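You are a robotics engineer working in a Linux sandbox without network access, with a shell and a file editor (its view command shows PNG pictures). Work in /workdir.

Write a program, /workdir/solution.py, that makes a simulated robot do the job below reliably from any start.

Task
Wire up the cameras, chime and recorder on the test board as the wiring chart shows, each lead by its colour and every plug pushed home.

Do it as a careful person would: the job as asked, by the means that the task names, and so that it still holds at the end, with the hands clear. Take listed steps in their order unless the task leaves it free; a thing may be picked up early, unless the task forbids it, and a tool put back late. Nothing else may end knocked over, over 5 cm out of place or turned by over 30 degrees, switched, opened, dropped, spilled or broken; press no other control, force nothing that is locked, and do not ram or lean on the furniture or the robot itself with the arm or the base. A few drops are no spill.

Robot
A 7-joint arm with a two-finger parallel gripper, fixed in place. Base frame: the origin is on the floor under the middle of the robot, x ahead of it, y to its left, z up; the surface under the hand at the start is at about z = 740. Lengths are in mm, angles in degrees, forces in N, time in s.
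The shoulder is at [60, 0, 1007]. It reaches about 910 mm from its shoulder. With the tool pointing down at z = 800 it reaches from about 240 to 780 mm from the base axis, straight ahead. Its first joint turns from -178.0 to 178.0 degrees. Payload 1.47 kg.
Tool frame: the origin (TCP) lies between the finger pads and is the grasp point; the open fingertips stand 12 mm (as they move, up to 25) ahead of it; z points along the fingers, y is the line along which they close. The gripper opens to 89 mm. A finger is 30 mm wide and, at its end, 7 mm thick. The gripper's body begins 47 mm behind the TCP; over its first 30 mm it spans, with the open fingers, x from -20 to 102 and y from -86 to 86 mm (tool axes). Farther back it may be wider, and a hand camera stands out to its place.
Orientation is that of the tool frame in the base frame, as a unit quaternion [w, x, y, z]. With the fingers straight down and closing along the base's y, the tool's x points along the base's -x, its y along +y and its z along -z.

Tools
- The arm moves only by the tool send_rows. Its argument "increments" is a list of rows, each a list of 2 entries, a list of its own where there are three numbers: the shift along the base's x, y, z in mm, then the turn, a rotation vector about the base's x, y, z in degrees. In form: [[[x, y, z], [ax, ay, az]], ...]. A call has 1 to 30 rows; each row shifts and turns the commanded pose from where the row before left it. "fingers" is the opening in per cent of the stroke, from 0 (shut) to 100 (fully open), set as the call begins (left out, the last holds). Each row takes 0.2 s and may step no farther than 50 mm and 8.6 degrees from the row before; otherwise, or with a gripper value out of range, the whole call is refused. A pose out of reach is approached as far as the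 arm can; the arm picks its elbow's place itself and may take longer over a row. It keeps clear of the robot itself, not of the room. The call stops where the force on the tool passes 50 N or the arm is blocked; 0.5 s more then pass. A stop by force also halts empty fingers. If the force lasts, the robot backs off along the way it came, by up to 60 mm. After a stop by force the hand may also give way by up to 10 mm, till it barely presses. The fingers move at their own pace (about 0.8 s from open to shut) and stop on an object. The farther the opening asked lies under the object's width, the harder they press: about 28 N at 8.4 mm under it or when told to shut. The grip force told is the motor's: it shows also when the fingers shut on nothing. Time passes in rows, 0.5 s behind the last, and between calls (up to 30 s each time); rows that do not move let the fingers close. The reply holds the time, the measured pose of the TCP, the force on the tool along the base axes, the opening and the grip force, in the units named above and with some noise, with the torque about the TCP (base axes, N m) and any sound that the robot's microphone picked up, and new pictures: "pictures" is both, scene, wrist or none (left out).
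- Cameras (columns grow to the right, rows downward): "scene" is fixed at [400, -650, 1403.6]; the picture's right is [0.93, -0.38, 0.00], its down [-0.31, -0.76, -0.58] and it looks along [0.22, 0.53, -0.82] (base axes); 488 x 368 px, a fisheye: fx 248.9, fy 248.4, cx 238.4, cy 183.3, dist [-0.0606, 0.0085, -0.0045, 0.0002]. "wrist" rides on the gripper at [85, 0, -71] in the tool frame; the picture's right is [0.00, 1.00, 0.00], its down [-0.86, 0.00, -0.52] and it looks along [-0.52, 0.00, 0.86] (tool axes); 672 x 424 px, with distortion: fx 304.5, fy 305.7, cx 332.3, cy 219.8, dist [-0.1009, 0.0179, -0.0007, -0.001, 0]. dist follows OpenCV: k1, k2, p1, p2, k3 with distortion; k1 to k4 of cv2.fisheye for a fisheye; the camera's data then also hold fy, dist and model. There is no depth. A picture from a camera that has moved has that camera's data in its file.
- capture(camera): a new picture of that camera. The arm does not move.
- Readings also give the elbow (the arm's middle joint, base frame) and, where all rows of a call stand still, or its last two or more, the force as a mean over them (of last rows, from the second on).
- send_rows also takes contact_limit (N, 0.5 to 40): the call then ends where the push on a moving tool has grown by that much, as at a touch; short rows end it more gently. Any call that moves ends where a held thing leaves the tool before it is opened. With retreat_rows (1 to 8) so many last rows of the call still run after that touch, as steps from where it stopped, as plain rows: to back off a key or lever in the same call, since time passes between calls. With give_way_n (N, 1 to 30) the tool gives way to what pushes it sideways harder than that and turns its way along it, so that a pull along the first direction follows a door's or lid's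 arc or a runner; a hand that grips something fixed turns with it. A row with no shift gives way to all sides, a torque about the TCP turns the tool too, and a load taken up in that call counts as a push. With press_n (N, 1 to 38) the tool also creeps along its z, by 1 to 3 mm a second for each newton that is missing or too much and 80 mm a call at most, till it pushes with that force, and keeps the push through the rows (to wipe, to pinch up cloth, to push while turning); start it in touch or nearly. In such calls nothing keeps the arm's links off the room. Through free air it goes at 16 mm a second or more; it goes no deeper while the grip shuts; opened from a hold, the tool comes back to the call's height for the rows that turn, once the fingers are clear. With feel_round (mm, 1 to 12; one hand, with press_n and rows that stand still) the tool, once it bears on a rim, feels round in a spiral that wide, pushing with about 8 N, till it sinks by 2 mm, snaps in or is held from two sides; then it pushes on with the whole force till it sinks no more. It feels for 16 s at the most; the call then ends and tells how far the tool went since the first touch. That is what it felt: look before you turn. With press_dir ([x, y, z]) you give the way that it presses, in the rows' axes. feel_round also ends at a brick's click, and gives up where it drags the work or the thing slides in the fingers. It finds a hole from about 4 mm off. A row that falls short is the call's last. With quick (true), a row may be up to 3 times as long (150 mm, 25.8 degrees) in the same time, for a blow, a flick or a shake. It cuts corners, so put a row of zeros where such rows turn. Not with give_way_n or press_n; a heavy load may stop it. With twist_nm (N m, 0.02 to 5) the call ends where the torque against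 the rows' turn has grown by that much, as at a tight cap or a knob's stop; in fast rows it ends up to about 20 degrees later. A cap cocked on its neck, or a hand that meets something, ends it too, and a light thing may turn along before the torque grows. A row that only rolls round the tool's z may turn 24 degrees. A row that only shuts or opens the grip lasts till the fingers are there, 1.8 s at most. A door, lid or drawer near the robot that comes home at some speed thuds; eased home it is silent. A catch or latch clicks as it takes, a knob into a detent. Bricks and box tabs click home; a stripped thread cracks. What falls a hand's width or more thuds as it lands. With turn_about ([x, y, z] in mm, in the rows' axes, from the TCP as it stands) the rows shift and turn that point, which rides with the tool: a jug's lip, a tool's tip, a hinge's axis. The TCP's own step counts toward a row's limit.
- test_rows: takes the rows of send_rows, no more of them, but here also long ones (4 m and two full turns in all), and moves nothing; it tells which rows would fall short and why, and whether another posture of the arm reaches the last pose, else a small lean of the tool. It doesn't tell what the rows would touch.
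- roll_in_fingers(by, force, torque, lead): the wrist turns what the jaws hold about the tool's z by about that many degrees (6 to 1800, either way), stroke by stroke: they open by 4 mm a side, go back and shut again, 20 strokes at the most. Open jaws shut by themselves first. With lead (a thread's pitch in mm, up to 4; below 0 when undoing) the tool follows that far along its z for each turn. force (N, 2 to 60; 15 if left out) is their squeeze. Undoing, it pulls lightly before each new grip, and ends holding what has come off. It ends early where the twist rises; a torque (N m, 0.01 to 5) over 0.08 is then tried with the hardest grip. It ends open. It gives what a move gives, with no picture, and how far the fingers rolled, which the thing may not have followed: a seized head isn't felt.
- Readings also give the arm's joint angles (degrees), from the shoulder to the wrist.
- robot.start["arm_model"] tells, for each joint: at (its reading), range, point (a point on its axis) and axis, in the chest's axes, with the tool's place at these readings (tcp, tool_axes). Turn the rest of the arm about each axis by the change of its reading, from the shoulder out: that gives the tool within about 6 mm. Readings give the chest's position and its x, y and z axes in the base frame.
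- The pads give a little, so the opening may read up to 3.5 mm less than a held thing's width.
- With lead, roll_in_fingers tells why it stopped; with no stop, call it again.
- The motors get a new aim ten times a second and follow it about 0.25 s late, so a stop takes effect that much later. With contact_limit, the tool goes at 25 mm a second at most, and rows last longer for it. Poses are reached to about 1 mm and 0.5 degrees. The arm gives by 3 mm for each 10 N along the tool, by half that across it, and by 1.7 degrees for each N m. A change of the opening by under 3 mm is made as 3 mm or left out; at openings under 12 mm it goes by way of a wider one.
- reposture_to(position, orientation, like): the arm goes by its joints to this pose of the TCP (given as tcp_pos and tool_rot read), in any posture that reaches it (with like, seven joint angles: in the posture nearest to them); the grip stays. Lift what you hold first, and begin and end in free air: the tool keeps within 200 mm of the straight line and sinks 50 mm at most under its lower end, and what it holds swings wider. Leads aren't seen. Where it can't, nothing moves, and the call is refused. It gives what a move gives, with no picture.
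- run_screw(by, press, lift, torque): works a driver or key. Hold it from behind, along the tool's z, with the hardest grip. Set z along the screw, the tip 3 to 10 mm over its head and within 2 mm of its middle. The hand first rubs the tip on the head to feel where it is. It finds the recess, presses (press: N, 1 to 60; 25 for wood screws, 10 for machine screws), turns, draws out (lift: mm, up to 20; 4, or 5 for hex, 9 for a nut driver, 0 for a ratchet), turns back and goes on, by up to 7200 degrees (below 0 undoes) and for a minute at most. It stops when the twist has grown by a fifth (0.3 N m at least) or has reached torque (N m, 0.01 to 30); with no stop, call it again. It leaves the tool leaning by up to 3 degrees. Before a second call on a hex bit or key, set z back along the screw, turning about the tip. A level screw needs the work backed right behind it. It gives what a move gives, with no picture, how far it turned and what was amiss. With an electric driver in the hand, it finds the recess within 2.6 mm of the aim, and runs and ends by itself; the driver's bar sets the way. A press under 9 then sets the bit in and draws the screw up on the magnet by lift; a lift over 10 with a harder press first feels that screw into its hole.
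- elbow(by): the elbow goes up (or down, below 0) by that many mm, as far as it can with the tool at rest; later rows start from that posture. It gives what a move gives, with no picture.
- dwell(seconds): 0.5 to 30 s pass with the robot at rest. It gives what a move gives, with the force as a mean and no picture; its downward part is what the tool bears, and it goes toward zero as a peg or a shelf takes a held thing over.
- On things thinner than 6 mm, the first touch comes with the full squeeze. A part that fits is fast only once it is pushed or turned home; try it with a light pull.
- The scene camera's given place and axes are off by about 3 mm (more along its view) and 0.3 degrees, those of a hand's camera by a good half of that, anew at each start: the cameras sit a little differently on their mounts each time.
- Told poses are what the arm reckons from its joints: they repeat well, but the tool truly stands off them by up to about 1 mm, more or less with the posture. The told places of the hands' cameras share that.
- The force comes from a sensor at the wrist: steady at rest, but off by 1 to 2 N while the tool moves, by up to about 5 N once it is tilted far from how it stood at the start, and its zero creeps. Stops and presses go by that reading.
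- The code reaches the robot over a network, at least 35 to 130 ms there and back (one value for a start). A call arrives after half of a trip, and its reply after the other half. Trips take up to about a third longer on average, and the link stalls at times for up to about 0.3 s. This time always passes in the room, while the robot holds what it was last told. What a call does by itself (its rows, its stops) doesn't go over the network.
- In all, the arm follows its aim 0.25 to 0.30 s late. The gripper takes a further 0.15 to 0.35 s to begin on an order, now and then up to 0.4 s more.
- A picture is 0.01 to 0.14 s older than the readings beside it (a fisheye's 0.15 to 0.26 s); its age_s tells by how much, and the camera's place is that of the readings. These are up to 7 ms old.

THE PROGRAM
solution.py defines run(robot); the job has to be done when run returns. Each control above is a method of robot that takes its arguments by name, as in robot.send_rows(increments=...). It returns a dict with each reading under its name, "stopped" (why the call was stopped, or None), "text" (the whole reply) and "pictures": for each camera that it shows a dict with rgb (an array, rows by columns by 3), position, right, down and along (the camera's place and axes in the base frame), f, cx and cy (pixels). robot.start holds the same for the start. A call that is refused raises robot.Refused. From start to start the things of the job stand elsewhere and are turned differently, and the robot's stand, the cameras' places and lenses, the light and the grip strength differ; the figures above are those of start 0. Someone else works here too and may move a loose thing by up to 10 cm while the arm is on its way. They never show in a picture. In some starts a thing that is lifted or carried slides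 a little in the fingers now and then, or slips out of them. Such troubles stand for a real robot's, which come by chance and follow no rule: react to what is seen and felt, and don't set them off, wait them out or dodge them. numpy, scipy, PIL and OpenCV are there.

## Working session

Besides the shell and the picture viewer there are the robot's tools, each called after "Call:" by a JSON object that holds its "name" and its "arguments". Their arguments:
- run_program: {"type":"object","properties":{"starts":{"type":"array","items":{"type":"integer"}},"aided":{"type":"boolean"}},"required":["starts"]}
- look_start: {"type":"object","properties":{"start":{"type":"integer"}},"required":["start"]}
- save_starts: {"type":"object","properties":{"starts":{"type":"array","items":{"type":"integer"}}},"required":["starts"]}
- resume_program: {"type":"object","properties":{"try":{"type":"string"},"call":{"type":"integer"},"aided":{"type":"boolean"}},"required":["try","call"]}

Start 0 reads:
time: 0.0
tcp_pos: [353.6, 400.2, 1110.3]
tool_rot: [0.0, 0.0, 1.0, 0.0]
wrist_force: [0.0, 0.0, 0.0]
wrist_torque: [0.0, 0.0, 0.0]
gripper_width: 88.8
grip_force: 0.1
joint angles: [53.2, 4.4, 0.6, 88.2, -0.1, 87.4, -126.2]
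elbow: [103.9, 60.2, 1295.1]
chest position: [-0.1, 0.0, 1007.0]
chest axes: [[1.0, 0.0, 0.0], [0.0, 1.0, 0.0], [0.0, 0.0, 1.0]]
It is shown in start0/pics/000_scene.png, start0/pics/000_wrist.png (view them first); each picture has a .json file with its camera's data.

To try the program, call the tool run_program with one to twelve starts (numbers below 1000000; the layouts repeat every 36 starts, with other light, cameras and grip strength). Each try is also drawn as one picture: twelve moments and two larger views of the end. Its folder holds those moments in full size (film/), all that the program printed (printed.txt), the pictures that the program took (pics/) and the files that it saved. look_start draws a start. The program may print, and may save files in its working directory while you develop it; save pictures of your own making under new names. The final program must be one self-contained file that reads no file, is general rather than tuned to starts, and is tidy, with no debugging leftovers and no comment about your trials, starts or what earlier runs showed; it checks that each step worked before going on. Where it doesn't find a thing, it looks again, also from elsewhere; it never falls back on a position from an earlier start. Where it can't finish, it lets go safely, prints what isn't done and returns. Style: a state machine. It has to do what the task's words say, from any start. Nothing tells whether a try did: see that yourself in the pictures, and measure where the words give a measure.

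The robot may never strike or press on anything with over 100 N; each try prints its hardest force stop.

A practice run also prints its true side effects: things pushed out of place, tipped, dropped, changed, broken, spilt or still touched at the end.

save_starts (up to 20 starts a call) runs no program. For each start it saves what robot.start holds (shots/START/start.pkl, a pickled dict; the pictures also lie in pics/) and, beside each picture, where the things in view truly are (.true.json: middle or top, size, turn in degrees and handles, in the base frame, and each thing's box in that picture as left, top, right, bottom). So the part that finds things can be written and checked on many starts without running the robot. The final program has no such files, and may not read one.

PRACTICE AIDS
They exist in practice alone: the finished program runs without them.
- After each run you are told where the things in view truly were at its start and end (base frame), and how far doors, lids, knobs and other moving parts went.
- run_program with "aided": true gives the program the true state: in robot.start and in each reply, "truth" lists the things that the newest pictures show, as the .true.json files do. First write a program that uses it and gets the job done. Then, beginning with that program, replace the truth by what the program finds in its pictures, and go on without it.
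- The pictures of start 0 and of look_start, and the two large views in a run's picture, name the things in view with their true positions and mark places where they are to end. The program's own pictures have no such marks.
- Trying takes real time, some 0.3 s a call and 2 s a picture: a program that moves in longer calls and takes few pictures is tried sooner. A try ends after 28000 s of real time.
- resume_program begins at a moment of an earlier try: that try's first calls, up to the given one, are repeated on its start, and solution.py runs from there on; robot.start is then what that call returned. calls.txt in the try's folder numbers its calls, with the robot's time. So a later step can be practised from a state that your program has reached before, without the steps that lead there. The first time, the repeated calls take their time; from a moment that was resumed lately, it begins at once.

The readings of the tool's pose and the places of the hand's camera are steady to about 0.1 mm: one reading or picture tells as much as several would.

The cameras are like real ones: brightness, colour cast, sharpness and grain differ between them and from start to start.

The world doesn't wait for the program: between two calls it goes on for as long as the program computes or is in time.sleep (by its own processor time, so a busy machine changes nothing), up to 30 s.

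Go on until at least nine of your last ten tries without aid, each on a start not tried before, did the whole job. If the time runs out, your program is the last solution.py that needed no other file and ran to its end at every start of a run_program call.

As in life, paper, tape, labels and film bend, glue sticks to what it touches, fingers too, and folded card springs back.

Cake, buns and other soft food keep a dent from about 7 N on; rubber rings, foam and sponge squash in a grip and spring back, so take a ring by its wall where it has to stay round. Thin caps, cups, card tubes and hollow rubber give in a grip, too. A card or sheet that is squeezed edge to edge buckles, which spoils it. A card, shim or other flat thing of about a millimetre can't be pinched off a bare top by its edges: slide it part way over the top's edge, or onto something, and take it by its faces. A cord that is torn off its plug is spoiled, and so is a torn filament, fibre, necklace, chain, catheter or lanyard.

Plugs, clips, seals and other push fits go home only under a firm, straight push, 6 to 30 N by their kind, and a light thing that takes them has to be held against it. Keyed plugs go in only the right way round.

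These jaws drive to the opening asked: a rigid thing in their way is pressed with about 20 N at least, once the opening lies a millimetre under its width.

```bash
cd /workdir; ls -laR . | head -50; cat start0/pics/*.json; nproc; free -g; python3 -V
```

```text
.:
total 16
drwxr-xr-x  4 agent agent 4096 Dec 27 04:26 .
drwxr-xr-x 22 root  root  4096 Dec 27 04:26 ..
drwxr-xr-x  2 agent agent 4096 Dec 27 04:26 pics
drwxr-xr-x  3 agent agent 4096 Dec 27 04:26 start0

./pics:
total 8
drwxr-xr-x 2 agent agent 4096 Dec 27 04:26 .
drwxr-xr-x 4 agent agent 4096 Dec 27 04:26 ..

./start0:
total 12
drwxr-xr-x 3 agent agent 4096 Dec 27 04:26 .
drwxr-xr-x 4 agent agent 4096 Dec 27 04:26 ..
drwxr-xr-x 2 agent agent 4096 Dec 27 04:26 pics

./start0/pics:
total 748
drwxr-xr-x 2 agent agent   4096 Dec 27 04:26 .
drwxr-xr-x 3 agent agent   4096 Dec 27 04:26 ..
-rw-r--r-- 1 agent agent    272 Jan  1  1970 000_scene.json
-rw-r--r-- 1 agent agent 288239 Jan  1  1970 000_scene.png
-rw-r--r-- 1 agent agent    274 Jan  1  1970 000_wrist.json
-rw-r--r-- 1 agent agent 457770 Jan  1  1970 000_wrist.png
{"position": [400.0, -650.0, 1403.6], "right": [0.9257, -0.3782, 0.0], "down": [-0.309, -0.7564, -0.5765], "along": [0.218, 0.5337, -0.8171], "f": 248.9, "cx": 238.4, "cy": 183.3, "fy": 248.4, "dist": [-0.0606, 0.0085, -0.0045, 0.0002], "model": "fisheye", "age_s": 0.228}{"position": [268.7, 399.9, 1180.8], "right": [-0.0001, 1.0, -0.0005], "down": [0.8555, 0.0003, 0.5178], "along": [0.5178, -0.0003, -0.8555], "f": 304.5, "cx": 332.3, "cy": 219.8, "fy": 305.7, "dist": [-0.1009, 0.0179, -0.0007, -0.001, 0], "model": "radial", "age_s": 0.018}2
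               total        used        free      shared  buff/cache   available
Mem:               3           0           3           0           0           3
Swap:              0           0           0
Python 3.13.15
```

View /workdir/start0/pics/000_scene.png

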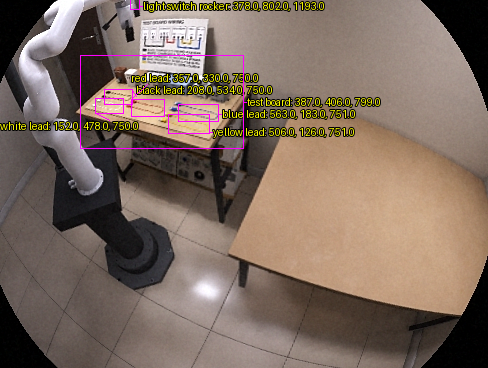

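View /workdir/start0/pics/000_wrist.png

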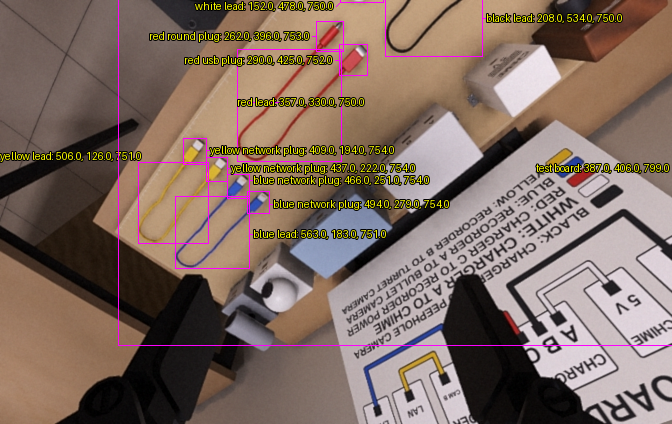

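Call:
{"name": "save_starts", "arguments": {"starts": [0,1,2,3,4,5,6,7,8,9,10,11,12,13,14,15,16,17,18,19]}}

```text
shots/0: start.pkl, pics/000_scene.true.json, pics/000_wrist.true.json
shots/1: start.pkl, pics/000_scene.true.json, pics/000_wrist.true.json
shots/2: start.pkl, pics/000_scene.true.json, pics/000_wrist.true.json
shots/3: start.pkl, pics/000_scene.true.json, pics/000_wrist.true.json
shots/4: start.pkl, pics/000_scene.true.json, pics/000_wrist.true.json
shots/5: start.pkl, pics/000_scene.true.json, pics/000_wrist.true.json
shots/6: start.pkl, pics/000_scene.true.json, pics/000_wrist.true.json
shots/7: start.pkl, pics/000_scene.true.json, pics/000_wrist.true.json
shots/8: start.pkl, pics/000_scene.true.json, pics/000_wrist.true.json
shots/9: start.pkl, pics/000_scene.true.json, pics/000_wrist.true.json
shots/10: start.pkl, pics/000_scene.true.json, pics/000_wrist.true.json
shots/11: start.pkl, pics/000_scene.true.json, pics/000_wrist.true.json
shots/12: start.pkl, pics/000_scene.true.json, pics/000_wrist.true.json
shots/13: start.pkl, pics/000_scene.true.json, pics/000_wrist.true.json
shots/14: start.pkl, pics/000_scene.true.json, pics/000_wrist.true.json
shots/15: start.pkl, pics/000_scene.true.json, pics/000_wrist.true.json
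shots/16: start.pkl, pics/000_scene.true.json, pics/000_wrist.true.json
shots/17: start.pkl, pics/000_scene.true.json, pics/000_wrist.true.json
shots/18: start.pkl, pics/000_scene.true.json, pics/000_wrist.true.json
shots/19: start.pkl, pics/000_scene.true.json, pics/000_wrist.true.json
```

Call:
{"name": "look_start", "arguments": {"start": 1}}

```text
time: 0.0
tcp_pos: [86.5, 387.9, 1068.8]
tool_rot: [0.0, 0.0, 1.0, 0.0]
wrist_force: [0.0, 0.0, 0.0]
wrist_torque: [0.0, 0.0, 0.0]
gripper_width: 88.8
grip_force: 0.1
joint angles: [85.9, -17.5, 0.1, 118.1, 0.0, 79.4, -93.9]
elbow: [57.0, -38.0, 1302.0]
chest position: [0.0, -0.1, 1007.1]
chest axes: [[1.0, 0.0, 0.0], [0.0, 1.0, 0.0], [0.0, 0.0, 1.0]]
pictures: runs/002_start1/pics/000_scene.png, runs/002_start1/pics/000_wrist.png
```

```bash
cd /workdir; ls -R shots/0 runs; cat shots/0/pics/000_scene.true.json; echo; cat shots/0/pics/000_wrist.true.json; python3 -c "
import pickle
d=pickle.load(open('shots/0/start.pkl','rb'))
for k,v in d.items():
    if k=='pictures':
        for c,p in v.items(): print(c,{a:(b if a!='rgb' else b.shape) for a,b in p.items()})
    else: print(k,v)
"; pip list 2>/dev/null
```

```text
runs:
002_start1

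runs/002_start1:
pics

runs/002_start1/pics:
000_scene.json
000_scene.png
000_wrist.json
000_wrist.png

shots/0:
pics
start.pkl

shots/0/pics:
000_scene.json
000_scene.png
000_scene.true.json
000_wrist.json
000_wrist.png
000_wrist.true.json
{"time_s": 0.0, "things": [{"name": "black lead", "centre": [208.0, 534.0, 750.0], "corners": [[126.0, 588.0, 752.0], [258.0, 468.0, 750.0], [279.0, 487.0, 750.0], [155.0, 615.0, 752.0]], "top_z": 753.0, "box": [104, 89, 132, 104]}, {"name": "white lead", "centre": [152.0, 478.0, 750.0], "corners": [[69.0, 531.0, 752.0], [202.0, 411.0, 750.0], [222.0, 430.0, 750.0], [99.0, 558.0, 752.0]], "top_z": 753.0, "box": [95, 98, 123, 113]}, {"name": "red lead", "centre": [357.0, 330.0, 750.0], "corners": [[277.0, 382.0, 753.0], [397.0, 263.0, 750.0], [424.0, 286.0, 750.0], [305.0, 410.0, 752.0]], "top_z": 754.0, "box": [131, 99, 164, 116]}, {"name": "red usb plug", "centre": [290.0, 425.0, 752.0], "size": [16.0, 9.0, 43.0], "yaw": 45.0, "tilt": 90, "foot_top_z": [748.0, 757.0]}, {"name": "red round plug", "centre": [262.0, 396.0, 753.0], "size": [11.0, 11.0, 44.0], "yaw": 45.0, "tilt": 90, "foot_top_z": [748.0, 759.0]}, {"name": "blue lead", "centre": [563.0, 183.0, 751.0], "corners": [[481.0, 236.0, 754.0], [610.0, 113.0, 750.0], [630.0, 132.0, 750.0], [509.0, 264.0, 754.0]], "top_z": 754.0, "box": [178, 104, 218, 121]}, {"name": "blue network plug", "centre": [494.0, 279.0, 754.0], "size": [14.0, 12.0, 45.0], "yaw": 45.0, "tilt": 90, "foot_top_z": [748.0, 760.0]}, {"name": "blue network plug", "centre": [466.0, 251.0, 754.0], "size": [14.0, 12.0, 45.0], "yaw": 45.0, "tilt": 90, "foot_top_z": [748.0, 760.0]}, {"name": "yellow lead", "centre": [506.0, 126.0, 751.0], "corners": [[425.0, 179.0, 754.0], [554.0, 59.0, 750.0], [573.0, 79.0, 750.0],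 [453.0, 207.0, 754.0]], "top_z": 754.0, "box": [168, 114, 209, 133]}, {"name": "yellow network plug", "centre": [437.0, 222.0, 754.0], "size": [14.0, 12.0, 45.0], "yaw": 45.0, "tilt": 90, "foot_top_z": [748.0, 760.0]}, {"name": "yellow network plug", "centre": [409.0, 194.0, 754.0], "size": [14.0, 12.0, 45.0], "yaw": 45.0, "tilt": 90, "foot_top_z": [748.0, 760.0]}, {"name": "test board", "centre": [387.0, 406.0, 799.0], "size": [800.0, 330.0, 119.0], "yaw": -45.0, "tilt": 0, "foot_top_z": [740.0, 859.0], "box": [80, 55, 243, 148]}, {"name": "light switch rocker", "centre": [378.0, 802.0, 1193.0], "handles": [[379.0, 803.0, 1173.0]], "moves": "turns", "axis": [0.71, -0.71, 0.0], "pivot": [379.0, 803.0, 1193.0], "now": 7.0, "shut_open": [-7.0, 7.0], "box": [130, -1, 139, 9]}]}
{"time_s": 0.0, "things": [{"name": "black lead", "centre": [208.0, 534.0, 750.0], "corners": [[126.0, 588.0, 752.0], [258.0, 468.0, 750.0], [279.0, 487.0, 750.0], [155.0, 615.0, 752.0]], "top_z": 753.0, "box": [385, -20, 482, 56]}, {"name": "white lead", "centre": [152.0, 478.0, 750.0], "corners": [[69.0, 531.0, 752.0], [202.0, 411.0, 750.0], [222.0, 430.0, 750.0], [99.0, 558.0, 752.0]], "top_z": 753.0, "box": [340, -21, 383, 2]}, {"name": "red lead", "centre": [357.0, 330.0, 750.0], "corners": [[277.0, 382.0, 753.0], [397.0, 263.0, 750.0], [424.0, 286.0, 750.0], [305.0, 410.0, 752.0]], "top_z": 754.0, "box": [237, 49, 341, 161]}, {"name": "red usb plug", "centre": [290.0, 425.0, 752.0], "size": [16.0, 9.0, 43.0], "yaw": 45.0, "tilt": 90, "foot_top_z": [748.0, 757.0], "box": [339, 44, 367, 75]}, {"name": "red round plug", "centre": [262.0, 396.0, 753.0], "size": [11.0, 11.0, 44.0], "yaw": 45.0, "tilt": 90, "foot_top_z": [748.0, 759.0], "box": [316, 21, 343, 51]}, {"name": "blue lead", "centre": [563.0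, 183.0, 751.0], "corners": [[481.0, 236.0, 754.0], [610.0, 113.0, 750.0], [630.0, 132.0, 750.0], [509.0, 264.0, 754.0]], "top_z": 754.0, "box": [175, 196, 249, 268]}, {"name": "blue network plug", "centre": [494.0, 279.0, 754.0], "size": [14.0, 12.0, 45.0], "yaw": 45.0, "tilt": 90, "foot_top_z": [748.0, 760.0], "box": [247, 191, 269, 213]}, {"name": "blue network plug", "centre": [466.0, 251.0, 754.0], "size": [14.0, 12.0, 45.0], "yaw": 45.0, "tilt": 90, "foot_top_z": [748.0, 760.0], "box": [227, 174, 249, 198]}, {"name": "yellow lead", "centre": [506.0, 126.0, 751.0], "corners": [[425.0, 179.0, 754.0], [554.0, 59.0, 750.0], [573.0, 79.0, 750.0], [453.0, 207.0, 754.0]], "top_z": 754.0, "box": [138, 162, 208, 243]}, {"name": "yellow network plug", "centre": [437.0, 222.0, 754.0], "size": [14.0, 12.0, 45.0], "yaw": 45.0, "tilt": 90, "foot_top_z": [748.0, 760.0], "box": [206, 157, 227, 181]}, {"name": "yellow network plug", "centre": [409.0, 194.0, 754.0], "size": [14.0, 12.0, 45.0], "yaw": 45.0, "tilt": 90, "foot_top_z": [748.0, 760.0], "box": [183, 138, 206, 164]}, {"name": "test board", "centre": [387.0, 406.0, 799.0], "size": [800.0, 330.0, 119.0], "yaw": -45.0, "tilt": 0, "foot_top_z": [740.0, 859.0], "box": [118, -12, 673, 345]}, {"name": "light switch rocker", "centre": [378.0, 802.0, 1193.0], "handles": [[379.0, 803.0, 1173.0]], "moves": "turns", "axis": [0.71, -0.71, 0.0], "pivot": [379.0, 803.0, 1193.0], "now": 7.0, "shut_open": [-7.0, 7.0]}]}stopped None
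text time: 0.0
tcp_pos: [353.6, 400.2, 1110.3]
tool_rot: [0.0, 0.0, 1.0, 0.0]
wrist_force: [0.0, 0.0, 0.0]
wrist_torque: [0.0, 0.0, 0.0]
gripper_width: 88.8
grip_force: 0.1
joint angles: [53.2, 4.4, 0.6, 88.2, -0.1, 87.4, -126.2]
elbow: [103.9, 60.2, 1295.1]
chest position: [-0.1, 0.0, 1007.0]
chest axes: [[1.0, 0.0, 0.0], [0.0, 1.0, 0.0], [0.0, 0.0, 1.0]]
time 0.0
tcp_pos [353.6, 400.2, 1110.3]
tool_rot [0.0, 0.0, 1.0, 0.0]
wrist_force [0.0, 0.0, 0.0]
wrist_torque [0.0, 0.0, 0.0]
gripper_width 88.8
grip_force 0.1
joint angles [53.2, 4.4, 0.6, 88.2, -0.1, 87.4, -126.2]
elbow [103.9, 60.2, 1295.1]
chest position [-0.1, 0.0, 1007.0]
chest axes [[1.0, 0.0, 0.0], [0.0, 1.0, 0.0], [0.0, 0.0, 1.0]]
scene {'position': array([ 400. , -650. , 1403.6]), 'right': array([ 0.9257, -0.3782,  0.    ]), 'down': array([-0.309 , -0.7564, -0.5765]), 'along': array([ 0.218 ,  0.5337, -0.8171]), 'f': 248.9, 'cx': 238.4, 'cy': 183.3, 'fy': 248.4, 'dist': array([-0.0606,  0.0085, -0.0045,  0.0002]), 'model': 'fisheye', 'age_s': 0.228, 'rgb': (368, 488, 3)}
wrist {'position': array([ 268.7,  399.9, 1180.8]), 'right': array([-1.e-04,  1.e+00, -5.e-04]), 'down': array([8.555e-01, 3.000e-04, 5.178e-01]), 'along': array([ 5.178e-01, -3.000e-04, -8.555e-01]), 'f': 304.5, 'cx': 332.3, 'cy': 219.8, 'fy': 305.7, 'dist': array([-0.1009,  0.0179, -0.0007, -0.001 ,  0.    ]), 'model': 'radial', 'age_s': 0.018, 'rgb': (424, 672, 3)}
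arm_model {'at': [53.2, 4.38, 0.56, 88.18, -0.05, 87.44, -126.22], 'range': [[-175.0, 175.0], [-116.0, 118.0], [-175.0, 175.0], [-3.0, 181.0], [-175.0, 175.0], [-95.0, 178.0], [-175.0, 175.0]], 'point': [[60.0, 0.0, 0.0], [60.0, 0.0, 0.0], [73.4, 17.9, 292.1], [104.4, 60.1, 288.1], [308.7, 338.9, 350.2], [308.7, 338.9, 350.2], [353.7, 400.1, 253.2]], 'axis': [[0.0, 0.0, 1.0], [-0.8007, 0.5991, 0.0], [0.0458, 0.0612, 0.9971], [-0.8065, 0.5912, 0.0007], [0.5906, 0.8057, -0.0447], [-0.8065, 0.5912, -0.0001], [0.0, -0.0002, -1.0]], 'slides': [False, False, False, False, False, False, False], 'tcp': [353.7, 400.1, 103.4], 'tool_axes': [[-1.0, 0.0003, 0.0], [0.0003, 1.0, -0.0002], [0.0, -0.0002, -1.0]]}
```

View /workdir/runs/002_start1/pics/000_scene.png

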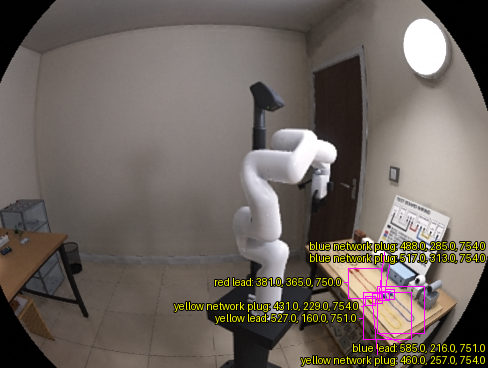

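View /workdir/runs/002_start1/pics/000_wrist.png

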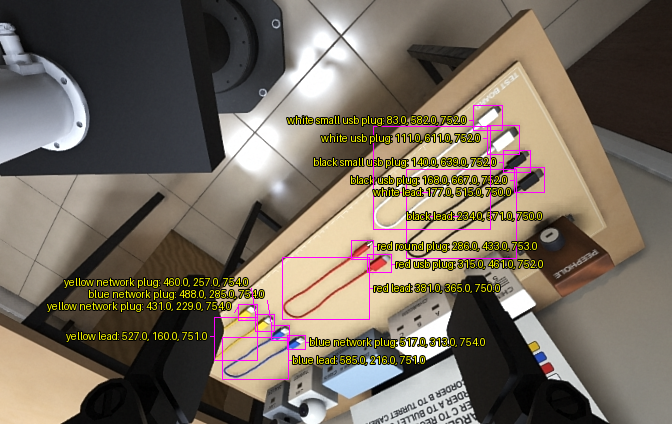

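Call:
{"name": "save_starts", "arguments": {"starts": [20,21,22,23,24,25,26,27,28,29,30,31,32,33,34,35,36,37,72,73]}}

```text
shots/20: start.pkl, pics/000_scene.true.json, pics/000_wrist.true.json
shots/21: start.pkl, pics/000_scene.true.json, pics/000_wrist.true.json
shots/22: start.pkl, pics/000_scene.true.json, pics/000_wrist.true.json
shots/23: start.pkl, pics/000_scene.true.json, pics/000_wrist.true.json
shots/24: start.pkl, pics/000_scene.true.json, pics/000_wrist.true.json
shots/25: start.pkl, pics/000_scene.true.json, pics/000_wrist.true.json
shots/26: start.pkl, pics/000_scene.true.json, pics/000_wrist.true.json
shots/27: start.pkl, pics/000_scene.true.json, pics/000_wrist.true.json
shots/28: start.pkl, pics/000_scene.true.json, pics/000_wrist.true.json
shots/29: start.pkl, pics/000_scene.true.json, pics/000_wrist.true.json
shots/30: start.pkl, pics/000_scene.true.json, pics/000_wrist.true.json
shots/31: start.pkl, pics/000_scene.true.json, pics/000_wrist.true.json
shots/32: start.pkl, pics/000_scene.true.json, pics/000_wrist.true.json
shots/33: start.pkl, pics/000_scene.true.json, pics/000_wrist.true.json
shots/34: start.pkl, pics/000_scene.true.json, pics/000_wrist.true.json
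shots/35: start.pkl, pics/000_scene.true.json, pics/000_wrist.true.json
shots/36: start.pkl, pics/000_scene.true.json, pics/000_wrist.true.json
shots/37: start.pkl, pics/000_scene.true.json, pics/000_wrist.true.json
shots/72: start.pkl, pics/000_scene.true.json, pics/000_wrist.true.json
shots/73: start.pkl, pics/000_scene.true.json, pics/000_wrist.true.json
```

```bash
cd /workdir; mkdir -p tmp; cat > mont.py <<'E'
import pickle,cv2,numpy as np,json,sys
for blk in range(3):
    ims=[]
    for s in range(blk*12,blk*12+12):
        d=pickle.load(open(f'shots/{s}/start.pkl','rb'))
        im=d['pictures']['wrist']['rgb'][:,:,::-1].copy()
        cv2.putText(im,str(s),(5,25),0,1,(0,255,0),2)
        ims.append(im)
    m=np.vstack([np.hstack(ims[i*3:i*3+3]) for i in range(4)])
    cv2.imwrite(f'tmp/m{blk}.png',m)
for s in list(range(38))+[72,73]:
    d=pickle.load(open(f'shots/{s}/start.pkl','rb'))
    T={}
    for c in ('scene','wrist'):
        for t in json.load(open(f'shots/{s}/pics/000_{c}.true.json'))['things']:
            T[t['name']]=t
    b=T.get('test board',{})
    print(s,d['tcp_pos'],d['tool_rot'],d['joint angles'],b.get('centre'),b.get('yaw'),b.get('size'),d['pictures']['scene']['position'],d['pictures']['wrist']['f'],[k for k in T if 'plug' not in k and 'lead' not in k and k!='test board'])
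E
python3 mont.py; python3 -c "import cv2,scipy,numpy;print(cv2.__version__,scipy.__version__,numpy.__version__)"; python3 -m pip list 2>/dev/null; which gcc g++; fc-list | head
```

```text
0 [353.6, 400.2, 1110.3] [0.0, 0.0, 1.0, 0.0] [53.2, 4.4, 0.6, 88.2, -0.1, 87.4, -126.2] [387.0, 406.0, 799.0] -45.0 [800.0, 330.0, 119.0] [ 400.  -650.  1403.6] 304.5 ['light switch rocker']
1 [86.5, 387.9, 1068.8] [0.0, 0.0, 1.0, 0.0] [85.9, -17.5, 0.1, 118.1, 0.0, 79.4, -93.9] None None None [ 400.  -650.  1403.6] 304.5 []
2 [124.7, 470.5, 1044.2] [0.0, 0.0, 1.0, 0.0] [81.5, -0.9, 0.6, 105.3, 0.0, 75.6, -97.9] None None None [ 220.   500.  1403.6] 304.5 []
3 [414.8, -9.6, 1114.1] [0.0, 0.0, 1.0, 0.0] [-87.5, -52.5, 48.5, 111.9, 38.0, 105.1, 138.6] None None None [ 400.  -500.  1403.6] 304.5 []
4 [368.5, 386.0, 1109.4] [-0.001, 0.001, 1.0, -0.001] [50.6, 4.0, 0.8, 88.8, -0.1, 87.3, -128.5] [545.0, 360.0, 799.0] -45.0 [800.0, 330.0, 119.0] [  50.   500.  1403.6] 304.5 []
5 [381.8, 79.1, 1118.9] [0.0, 0.001, 1.0, 0.0] [83.0, -44.9, -41.9, 115.8, -28.5, 99.5, -134.5] None None None [  50.   650.  1403.6] 304.5 []
6 [363.4, -30.7, 1106.8] [0.0, 0.0, 1.0, 0.0] [71.7, -56.8, -40.9, 120.5, -34.6, 105.5, -144.1] None None None [ 220.  -650.  1563.6] 304.5 []
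7 [349.0, 269.6, 1112.1] [0.0, -0.001, 1.0, 0.001] [44.3, -15.5, -1.1, 109.2, -0.2, 86.3, -136.9] [403.0, 297.0, 799.0] -45.0 [800.0, 330.0, 119.0] [ 400.  -650.  1563.7] 304.5 ['light switch rocker']
8 [187.7, 478.1, 1068.2] [0.0, 0.0, 1.0, 0.0] [74.7, 3.1, 0.3, 96.7, 0.0, 80.2, -104.9] [371.0, 432.0, 799.0] -47.0 [800.0, 330.0, 119.0] [ 400.  -500.  1403.6] 304.5 []
9 [258.8, 406.6, 1058.7] [0.0, 0.0, 1.0, 0.0] [62.7, -5.3, 1.2, 107.7, 0.1, 77.5, -116.1] [445.0, 354.0, 799.0] -47.0 [800.0, 330.0, 119.0] [ 220.   650.  1563.6] 304.5 []
10 [389.5, -42.1, 1047.8] [0.0, 0.0, 1.0, 0.0] [64.9, -52.2, -47.2, 127.7, -35.5, 92.8, -150.6] None None None [  50.   500.  1403.6] 304.5 []
11 [438.5, 183.6, 1074.9] [0.0, 0.0, 1.0, 0.0] [84.2, -19.0, -49.3, 110.9, -14.4, 81.9, -141.5] [408.0, 396.0, 799.0] -45.0 [800.0, 330.0, 119.0] [ 220.   500.  1403.7] 304.5 []
12 [372.5, 120.1, 1141.4] [0.0, 0.0, 1.0, 0.0] [68.9, -32.5, -31.9, 112.1, -16.6, 96.1, -140.7] None None None [  50.   500.  1563.6] 304.5 []
13 [237.6, 354.7, 1051.6] [0.0, 0.0, 1.0, -0.001] [63.0, -16.0, 0.4, 119.5, 0.1, 76.5, -116.7] [480.0, 447.0, 799.0] -47.0 [800.0, 330.0, 119.0] [ 400.  -500.  1563.6] 304.5 []
14 [451.9, -15.5, 1066.0] [0.0, 0.001, 1.0, 0.0] [79.0, -43.3, -56.7, 115.5, -35.0, 91.5, -150.0] None None None [ 220.  -650.  1403.6] 304.5 []
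15 [391.1, 247.1, 1053.0] [0.001, 0.0, 1.0, -0.002] [44.3, -12.9, -6.7, 116.2, -1.7, 76.6, -141.7] [383.0, 407.0, 799.0] -46.0 [800.0, 330.0, 119.0] [ 220.  -500.  1403.7] 304.5 []
16 [370.8, 383.9, 1111.0] [-0.001, -0.001, 1.0, -0.002] [49.9, 4.1, 1.1, 88.4, -0.1, 87.7, -129.0] [436.0, 483.0, 799.0] -47.0 [800.0, 330.0, 119.0] [ 400.  -650.  1563.6] 304.5 []
17 [391.7, -1.7, 1062.9] [0.0, 0.0, 1.0, 0.0] [81.8, -59.8, -47.9, 124.3, -40.8, 101.3, -136.8] None None None [ 220.   650.  1563.7] 304.5 []
18 [366.8, 162.8, 1121.2] [0.0, 0.0, 1.0, 0.0] [64.5, -28.0, -26.4, 114.7, -12.1, 90.8, -139.3] None None None [ 220.  -650.  1403.6] 304.5 []
19 [33.4, 399.1, 1110.2] [0.002, -0.002, 1.0, 0.0] [93.3, -14.6, 0.5, 108.6, 0.0, 86.0, -86.4] None None None [  50.   650.  1563.6] 304.5 []
20 [160.9, 506.5, 1088.8] [0.0, 0.0, 1.0, 0.0] [78.5, 7.9, 0.2, 87.4, 0.0, 84.7, -101.3] None None None [ 400.  -500.  1563.6] 304.5 ['light switch rocker']
21 [348.9, 241.1, 1117.9] [0.0, 0.0, 1.0, 0.001] [44.2, -18.9, -3.5, 111.2, -1.1, 87.6, -139.0] [477.0, 384.0, 799.0] -44.0 [800.0, 330.0, 119.0] [  50.   650.  1403.7] 304.5 []
22 [366.5, -10.7, 1114.5] [0.0, 0.001, 1.0, 0.001] [80.2, -59.0, -41.2, 118.4, -36.6, 108.8, -137.4] None None None [ 220.   500.  1563.7] 304.5 []
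23 [295.8, 378.3, 1102.0] [0.0, 0.0, 1.0, 0.0] [57.3, -6.1, 0.7, 101.5, 0.1, 84.5, -121.9] [370.0, 404.0, 799.0] -44.0 [800.0, 330.0, 119.0] [ 220.  -500.  1563.6] 304.5 []
24 [532.7, -37.8, 1034.7] [0.0, 0.0, 1.0, 0.0] [-109.7, -50.5, 73.3, 103.1, 47.8, 94.1, 139.6] None None None [ 220.   500.  1563.6] 304.5 []
25 [404.7, 348.4, 1047.0] [0.0, 0.0, 1.0, 0.0] [43.8, 2.0, 1.5, 101.4, -0.1, 76.6, -134.6] [404.0, 396.0, 799.0] -44.0 [800.0, 330.0, 119.0] [  50.   650.  1403.6] 304.5 []
26 [134.2, 378.2, 1136.5] [0.0, 0.0, 1.0, 0.0] [77.7, -16.4, 1.0, 105.9, 0.3, 90.5, -101.4] None None None [ 400.   500.  1403.6] 304.5 []
27 [289.8, 397.2, 1057.5] [0.0, 0.001, 1.0, -0.001] [59.8, -3.9, 0.2, 106.4, 0.0, 77.6, -120.0] [402.0, 361.0, 799.0] -46.0 [800.0, 330.0, 119.0] [  50.   500.  1403.6] 304.5 []
28 [50.4, 388.7, 1057.3] [-0.001, 0.0, 1.0, -0.001] [90.0, -17.5, 1.2, 119.9, 0.4, 77.7, -89.0] None None None [ 400.  -650.  1403.6] 304.5 []
29 [406.4, 221.4, 1044.2] [0.0, 0.0, 1.0, 0.0] [52.9, -13.9, -18.1, 118.1, -4.5, 75.3, -143.5] [448.0, 347.0, 799.0] -44.0 [800.0, 330.0, 119.0] [ 220.  -650.  1563.6] 304.5 []
30 [378.4, 266.7, 1060.7] [0.0, 0.0, 1.0, 0.0] [43.5, -12.5, -3.1, 114.7, -0.7, 77.7, -139.4] [485.0, 312.0, 799.0] -48.0 [800.0, 330.0, 119.0] [ 400.  -650.  1403.6] 304.5 []
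31 [457.0, 71.4, 1037.1] [0.0, 0.0, 1.0, 0.0] [52.2, -18.7, -36.4, 120.3, -11.3, 75.2, -159.8] None None None [ 220.  -650.  1563.7] 304.5 []
32 [375.3, 270.5, 1088.0] [0.001, 0.0, 1.0, 0.001] [43.9, -12.2, -2.9, 110.0, -0.6, 82.1, -138.9] [373.0, 492.0, 799.0] -46.0 [800.0, 330.0, 119.0] [ 400.  -650.  1563.6] 304.5 []
33 [369.4, 346.3, 1112.5] [0.0, 0.0, 1.0, 0.0] [46.7, -2.0, 1.5, 95.3, 0.0, 86.7, -131.8] [398.0, 452.0, 799.0] -43.0 [800.0, 330.0, 119.0] [ 220.   500.  1403.7] 304.5 []
34 [427.3, -55.6, 1129.6] [-0.001, -0.002, 1.0, -0.001] [-90.7, -43.8, 50.6, 107.1, 33.0, 101.9, 138.0] None None None [ 220.  -650.  1563.7] 304.5 []
35 [116.7, 374.0, 1126.4] [0.0, 0.0, 1.0, 0.0] [81.2, -18.2, 0.2, 109.2, 0.0, 89.0, -98.7] [329.0, 378.0, 799.0] -44.0 [800.0, 330.0, 119.0] [  50.   650.  1403.6] 304.5 []
36 [301.0, 327.3, 1046.6] [0.0, 0.001, 1.0, 0.0] [52.9, -14.1, 0.7, 118.6, 0.2, 75.5, -126.5] [387.0, 406.0, 799.0] -45.0 [800.0, 330.0, 119.0] [  50.   650.  1403.6] 304.5 []
37 [249.5, 354.6, 1049.1] [0.0, 0.0, 1.0, 0.0] [61.5, -14.9, 0.4, 118.9, 0.1, 76.1, -118.2] [412.0, 441.0, 799.0] -45.0 [800.0, 330.0, 119.0] [ 220.  -500.  1563.6] 304.5 []
72 [383.6, 292.8, 1132.5] [0.0, 0.0, 1.0, 0.0] [42.6, -6.9, -0.4, 97.3, -0.1, 89.6, -137.8] [387.0, 406.0, 799.0] -45.0 [800.0, 330.0, 119.0] [ 400.  -500.  1563.6] 304.5 []
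73 [364.8, 389.6, 1114.9] [0.0, 0.0, 1.0, 0.0] [51.3, 4.3, 0.7, 87.6, -0.1, 88.2, -128.0] [412.0, 441.0, 799.0] -45.0 [800.0, 330.0, 119.0] [ 400.  -500.  1563.6] 304.5 []
4.12.0 1.16.1 2.3.5which: no gcc in (/usr/local/sbin:/usr/local/bin:/usr/sbin:/usr/bin:/sbin:/bin)
which: no g++ in (/usr/local/sbin:/usr/local/bin:/usr/sbin:/usr/bin:/sbin:/bin)
bash: fc-list: command not found
```

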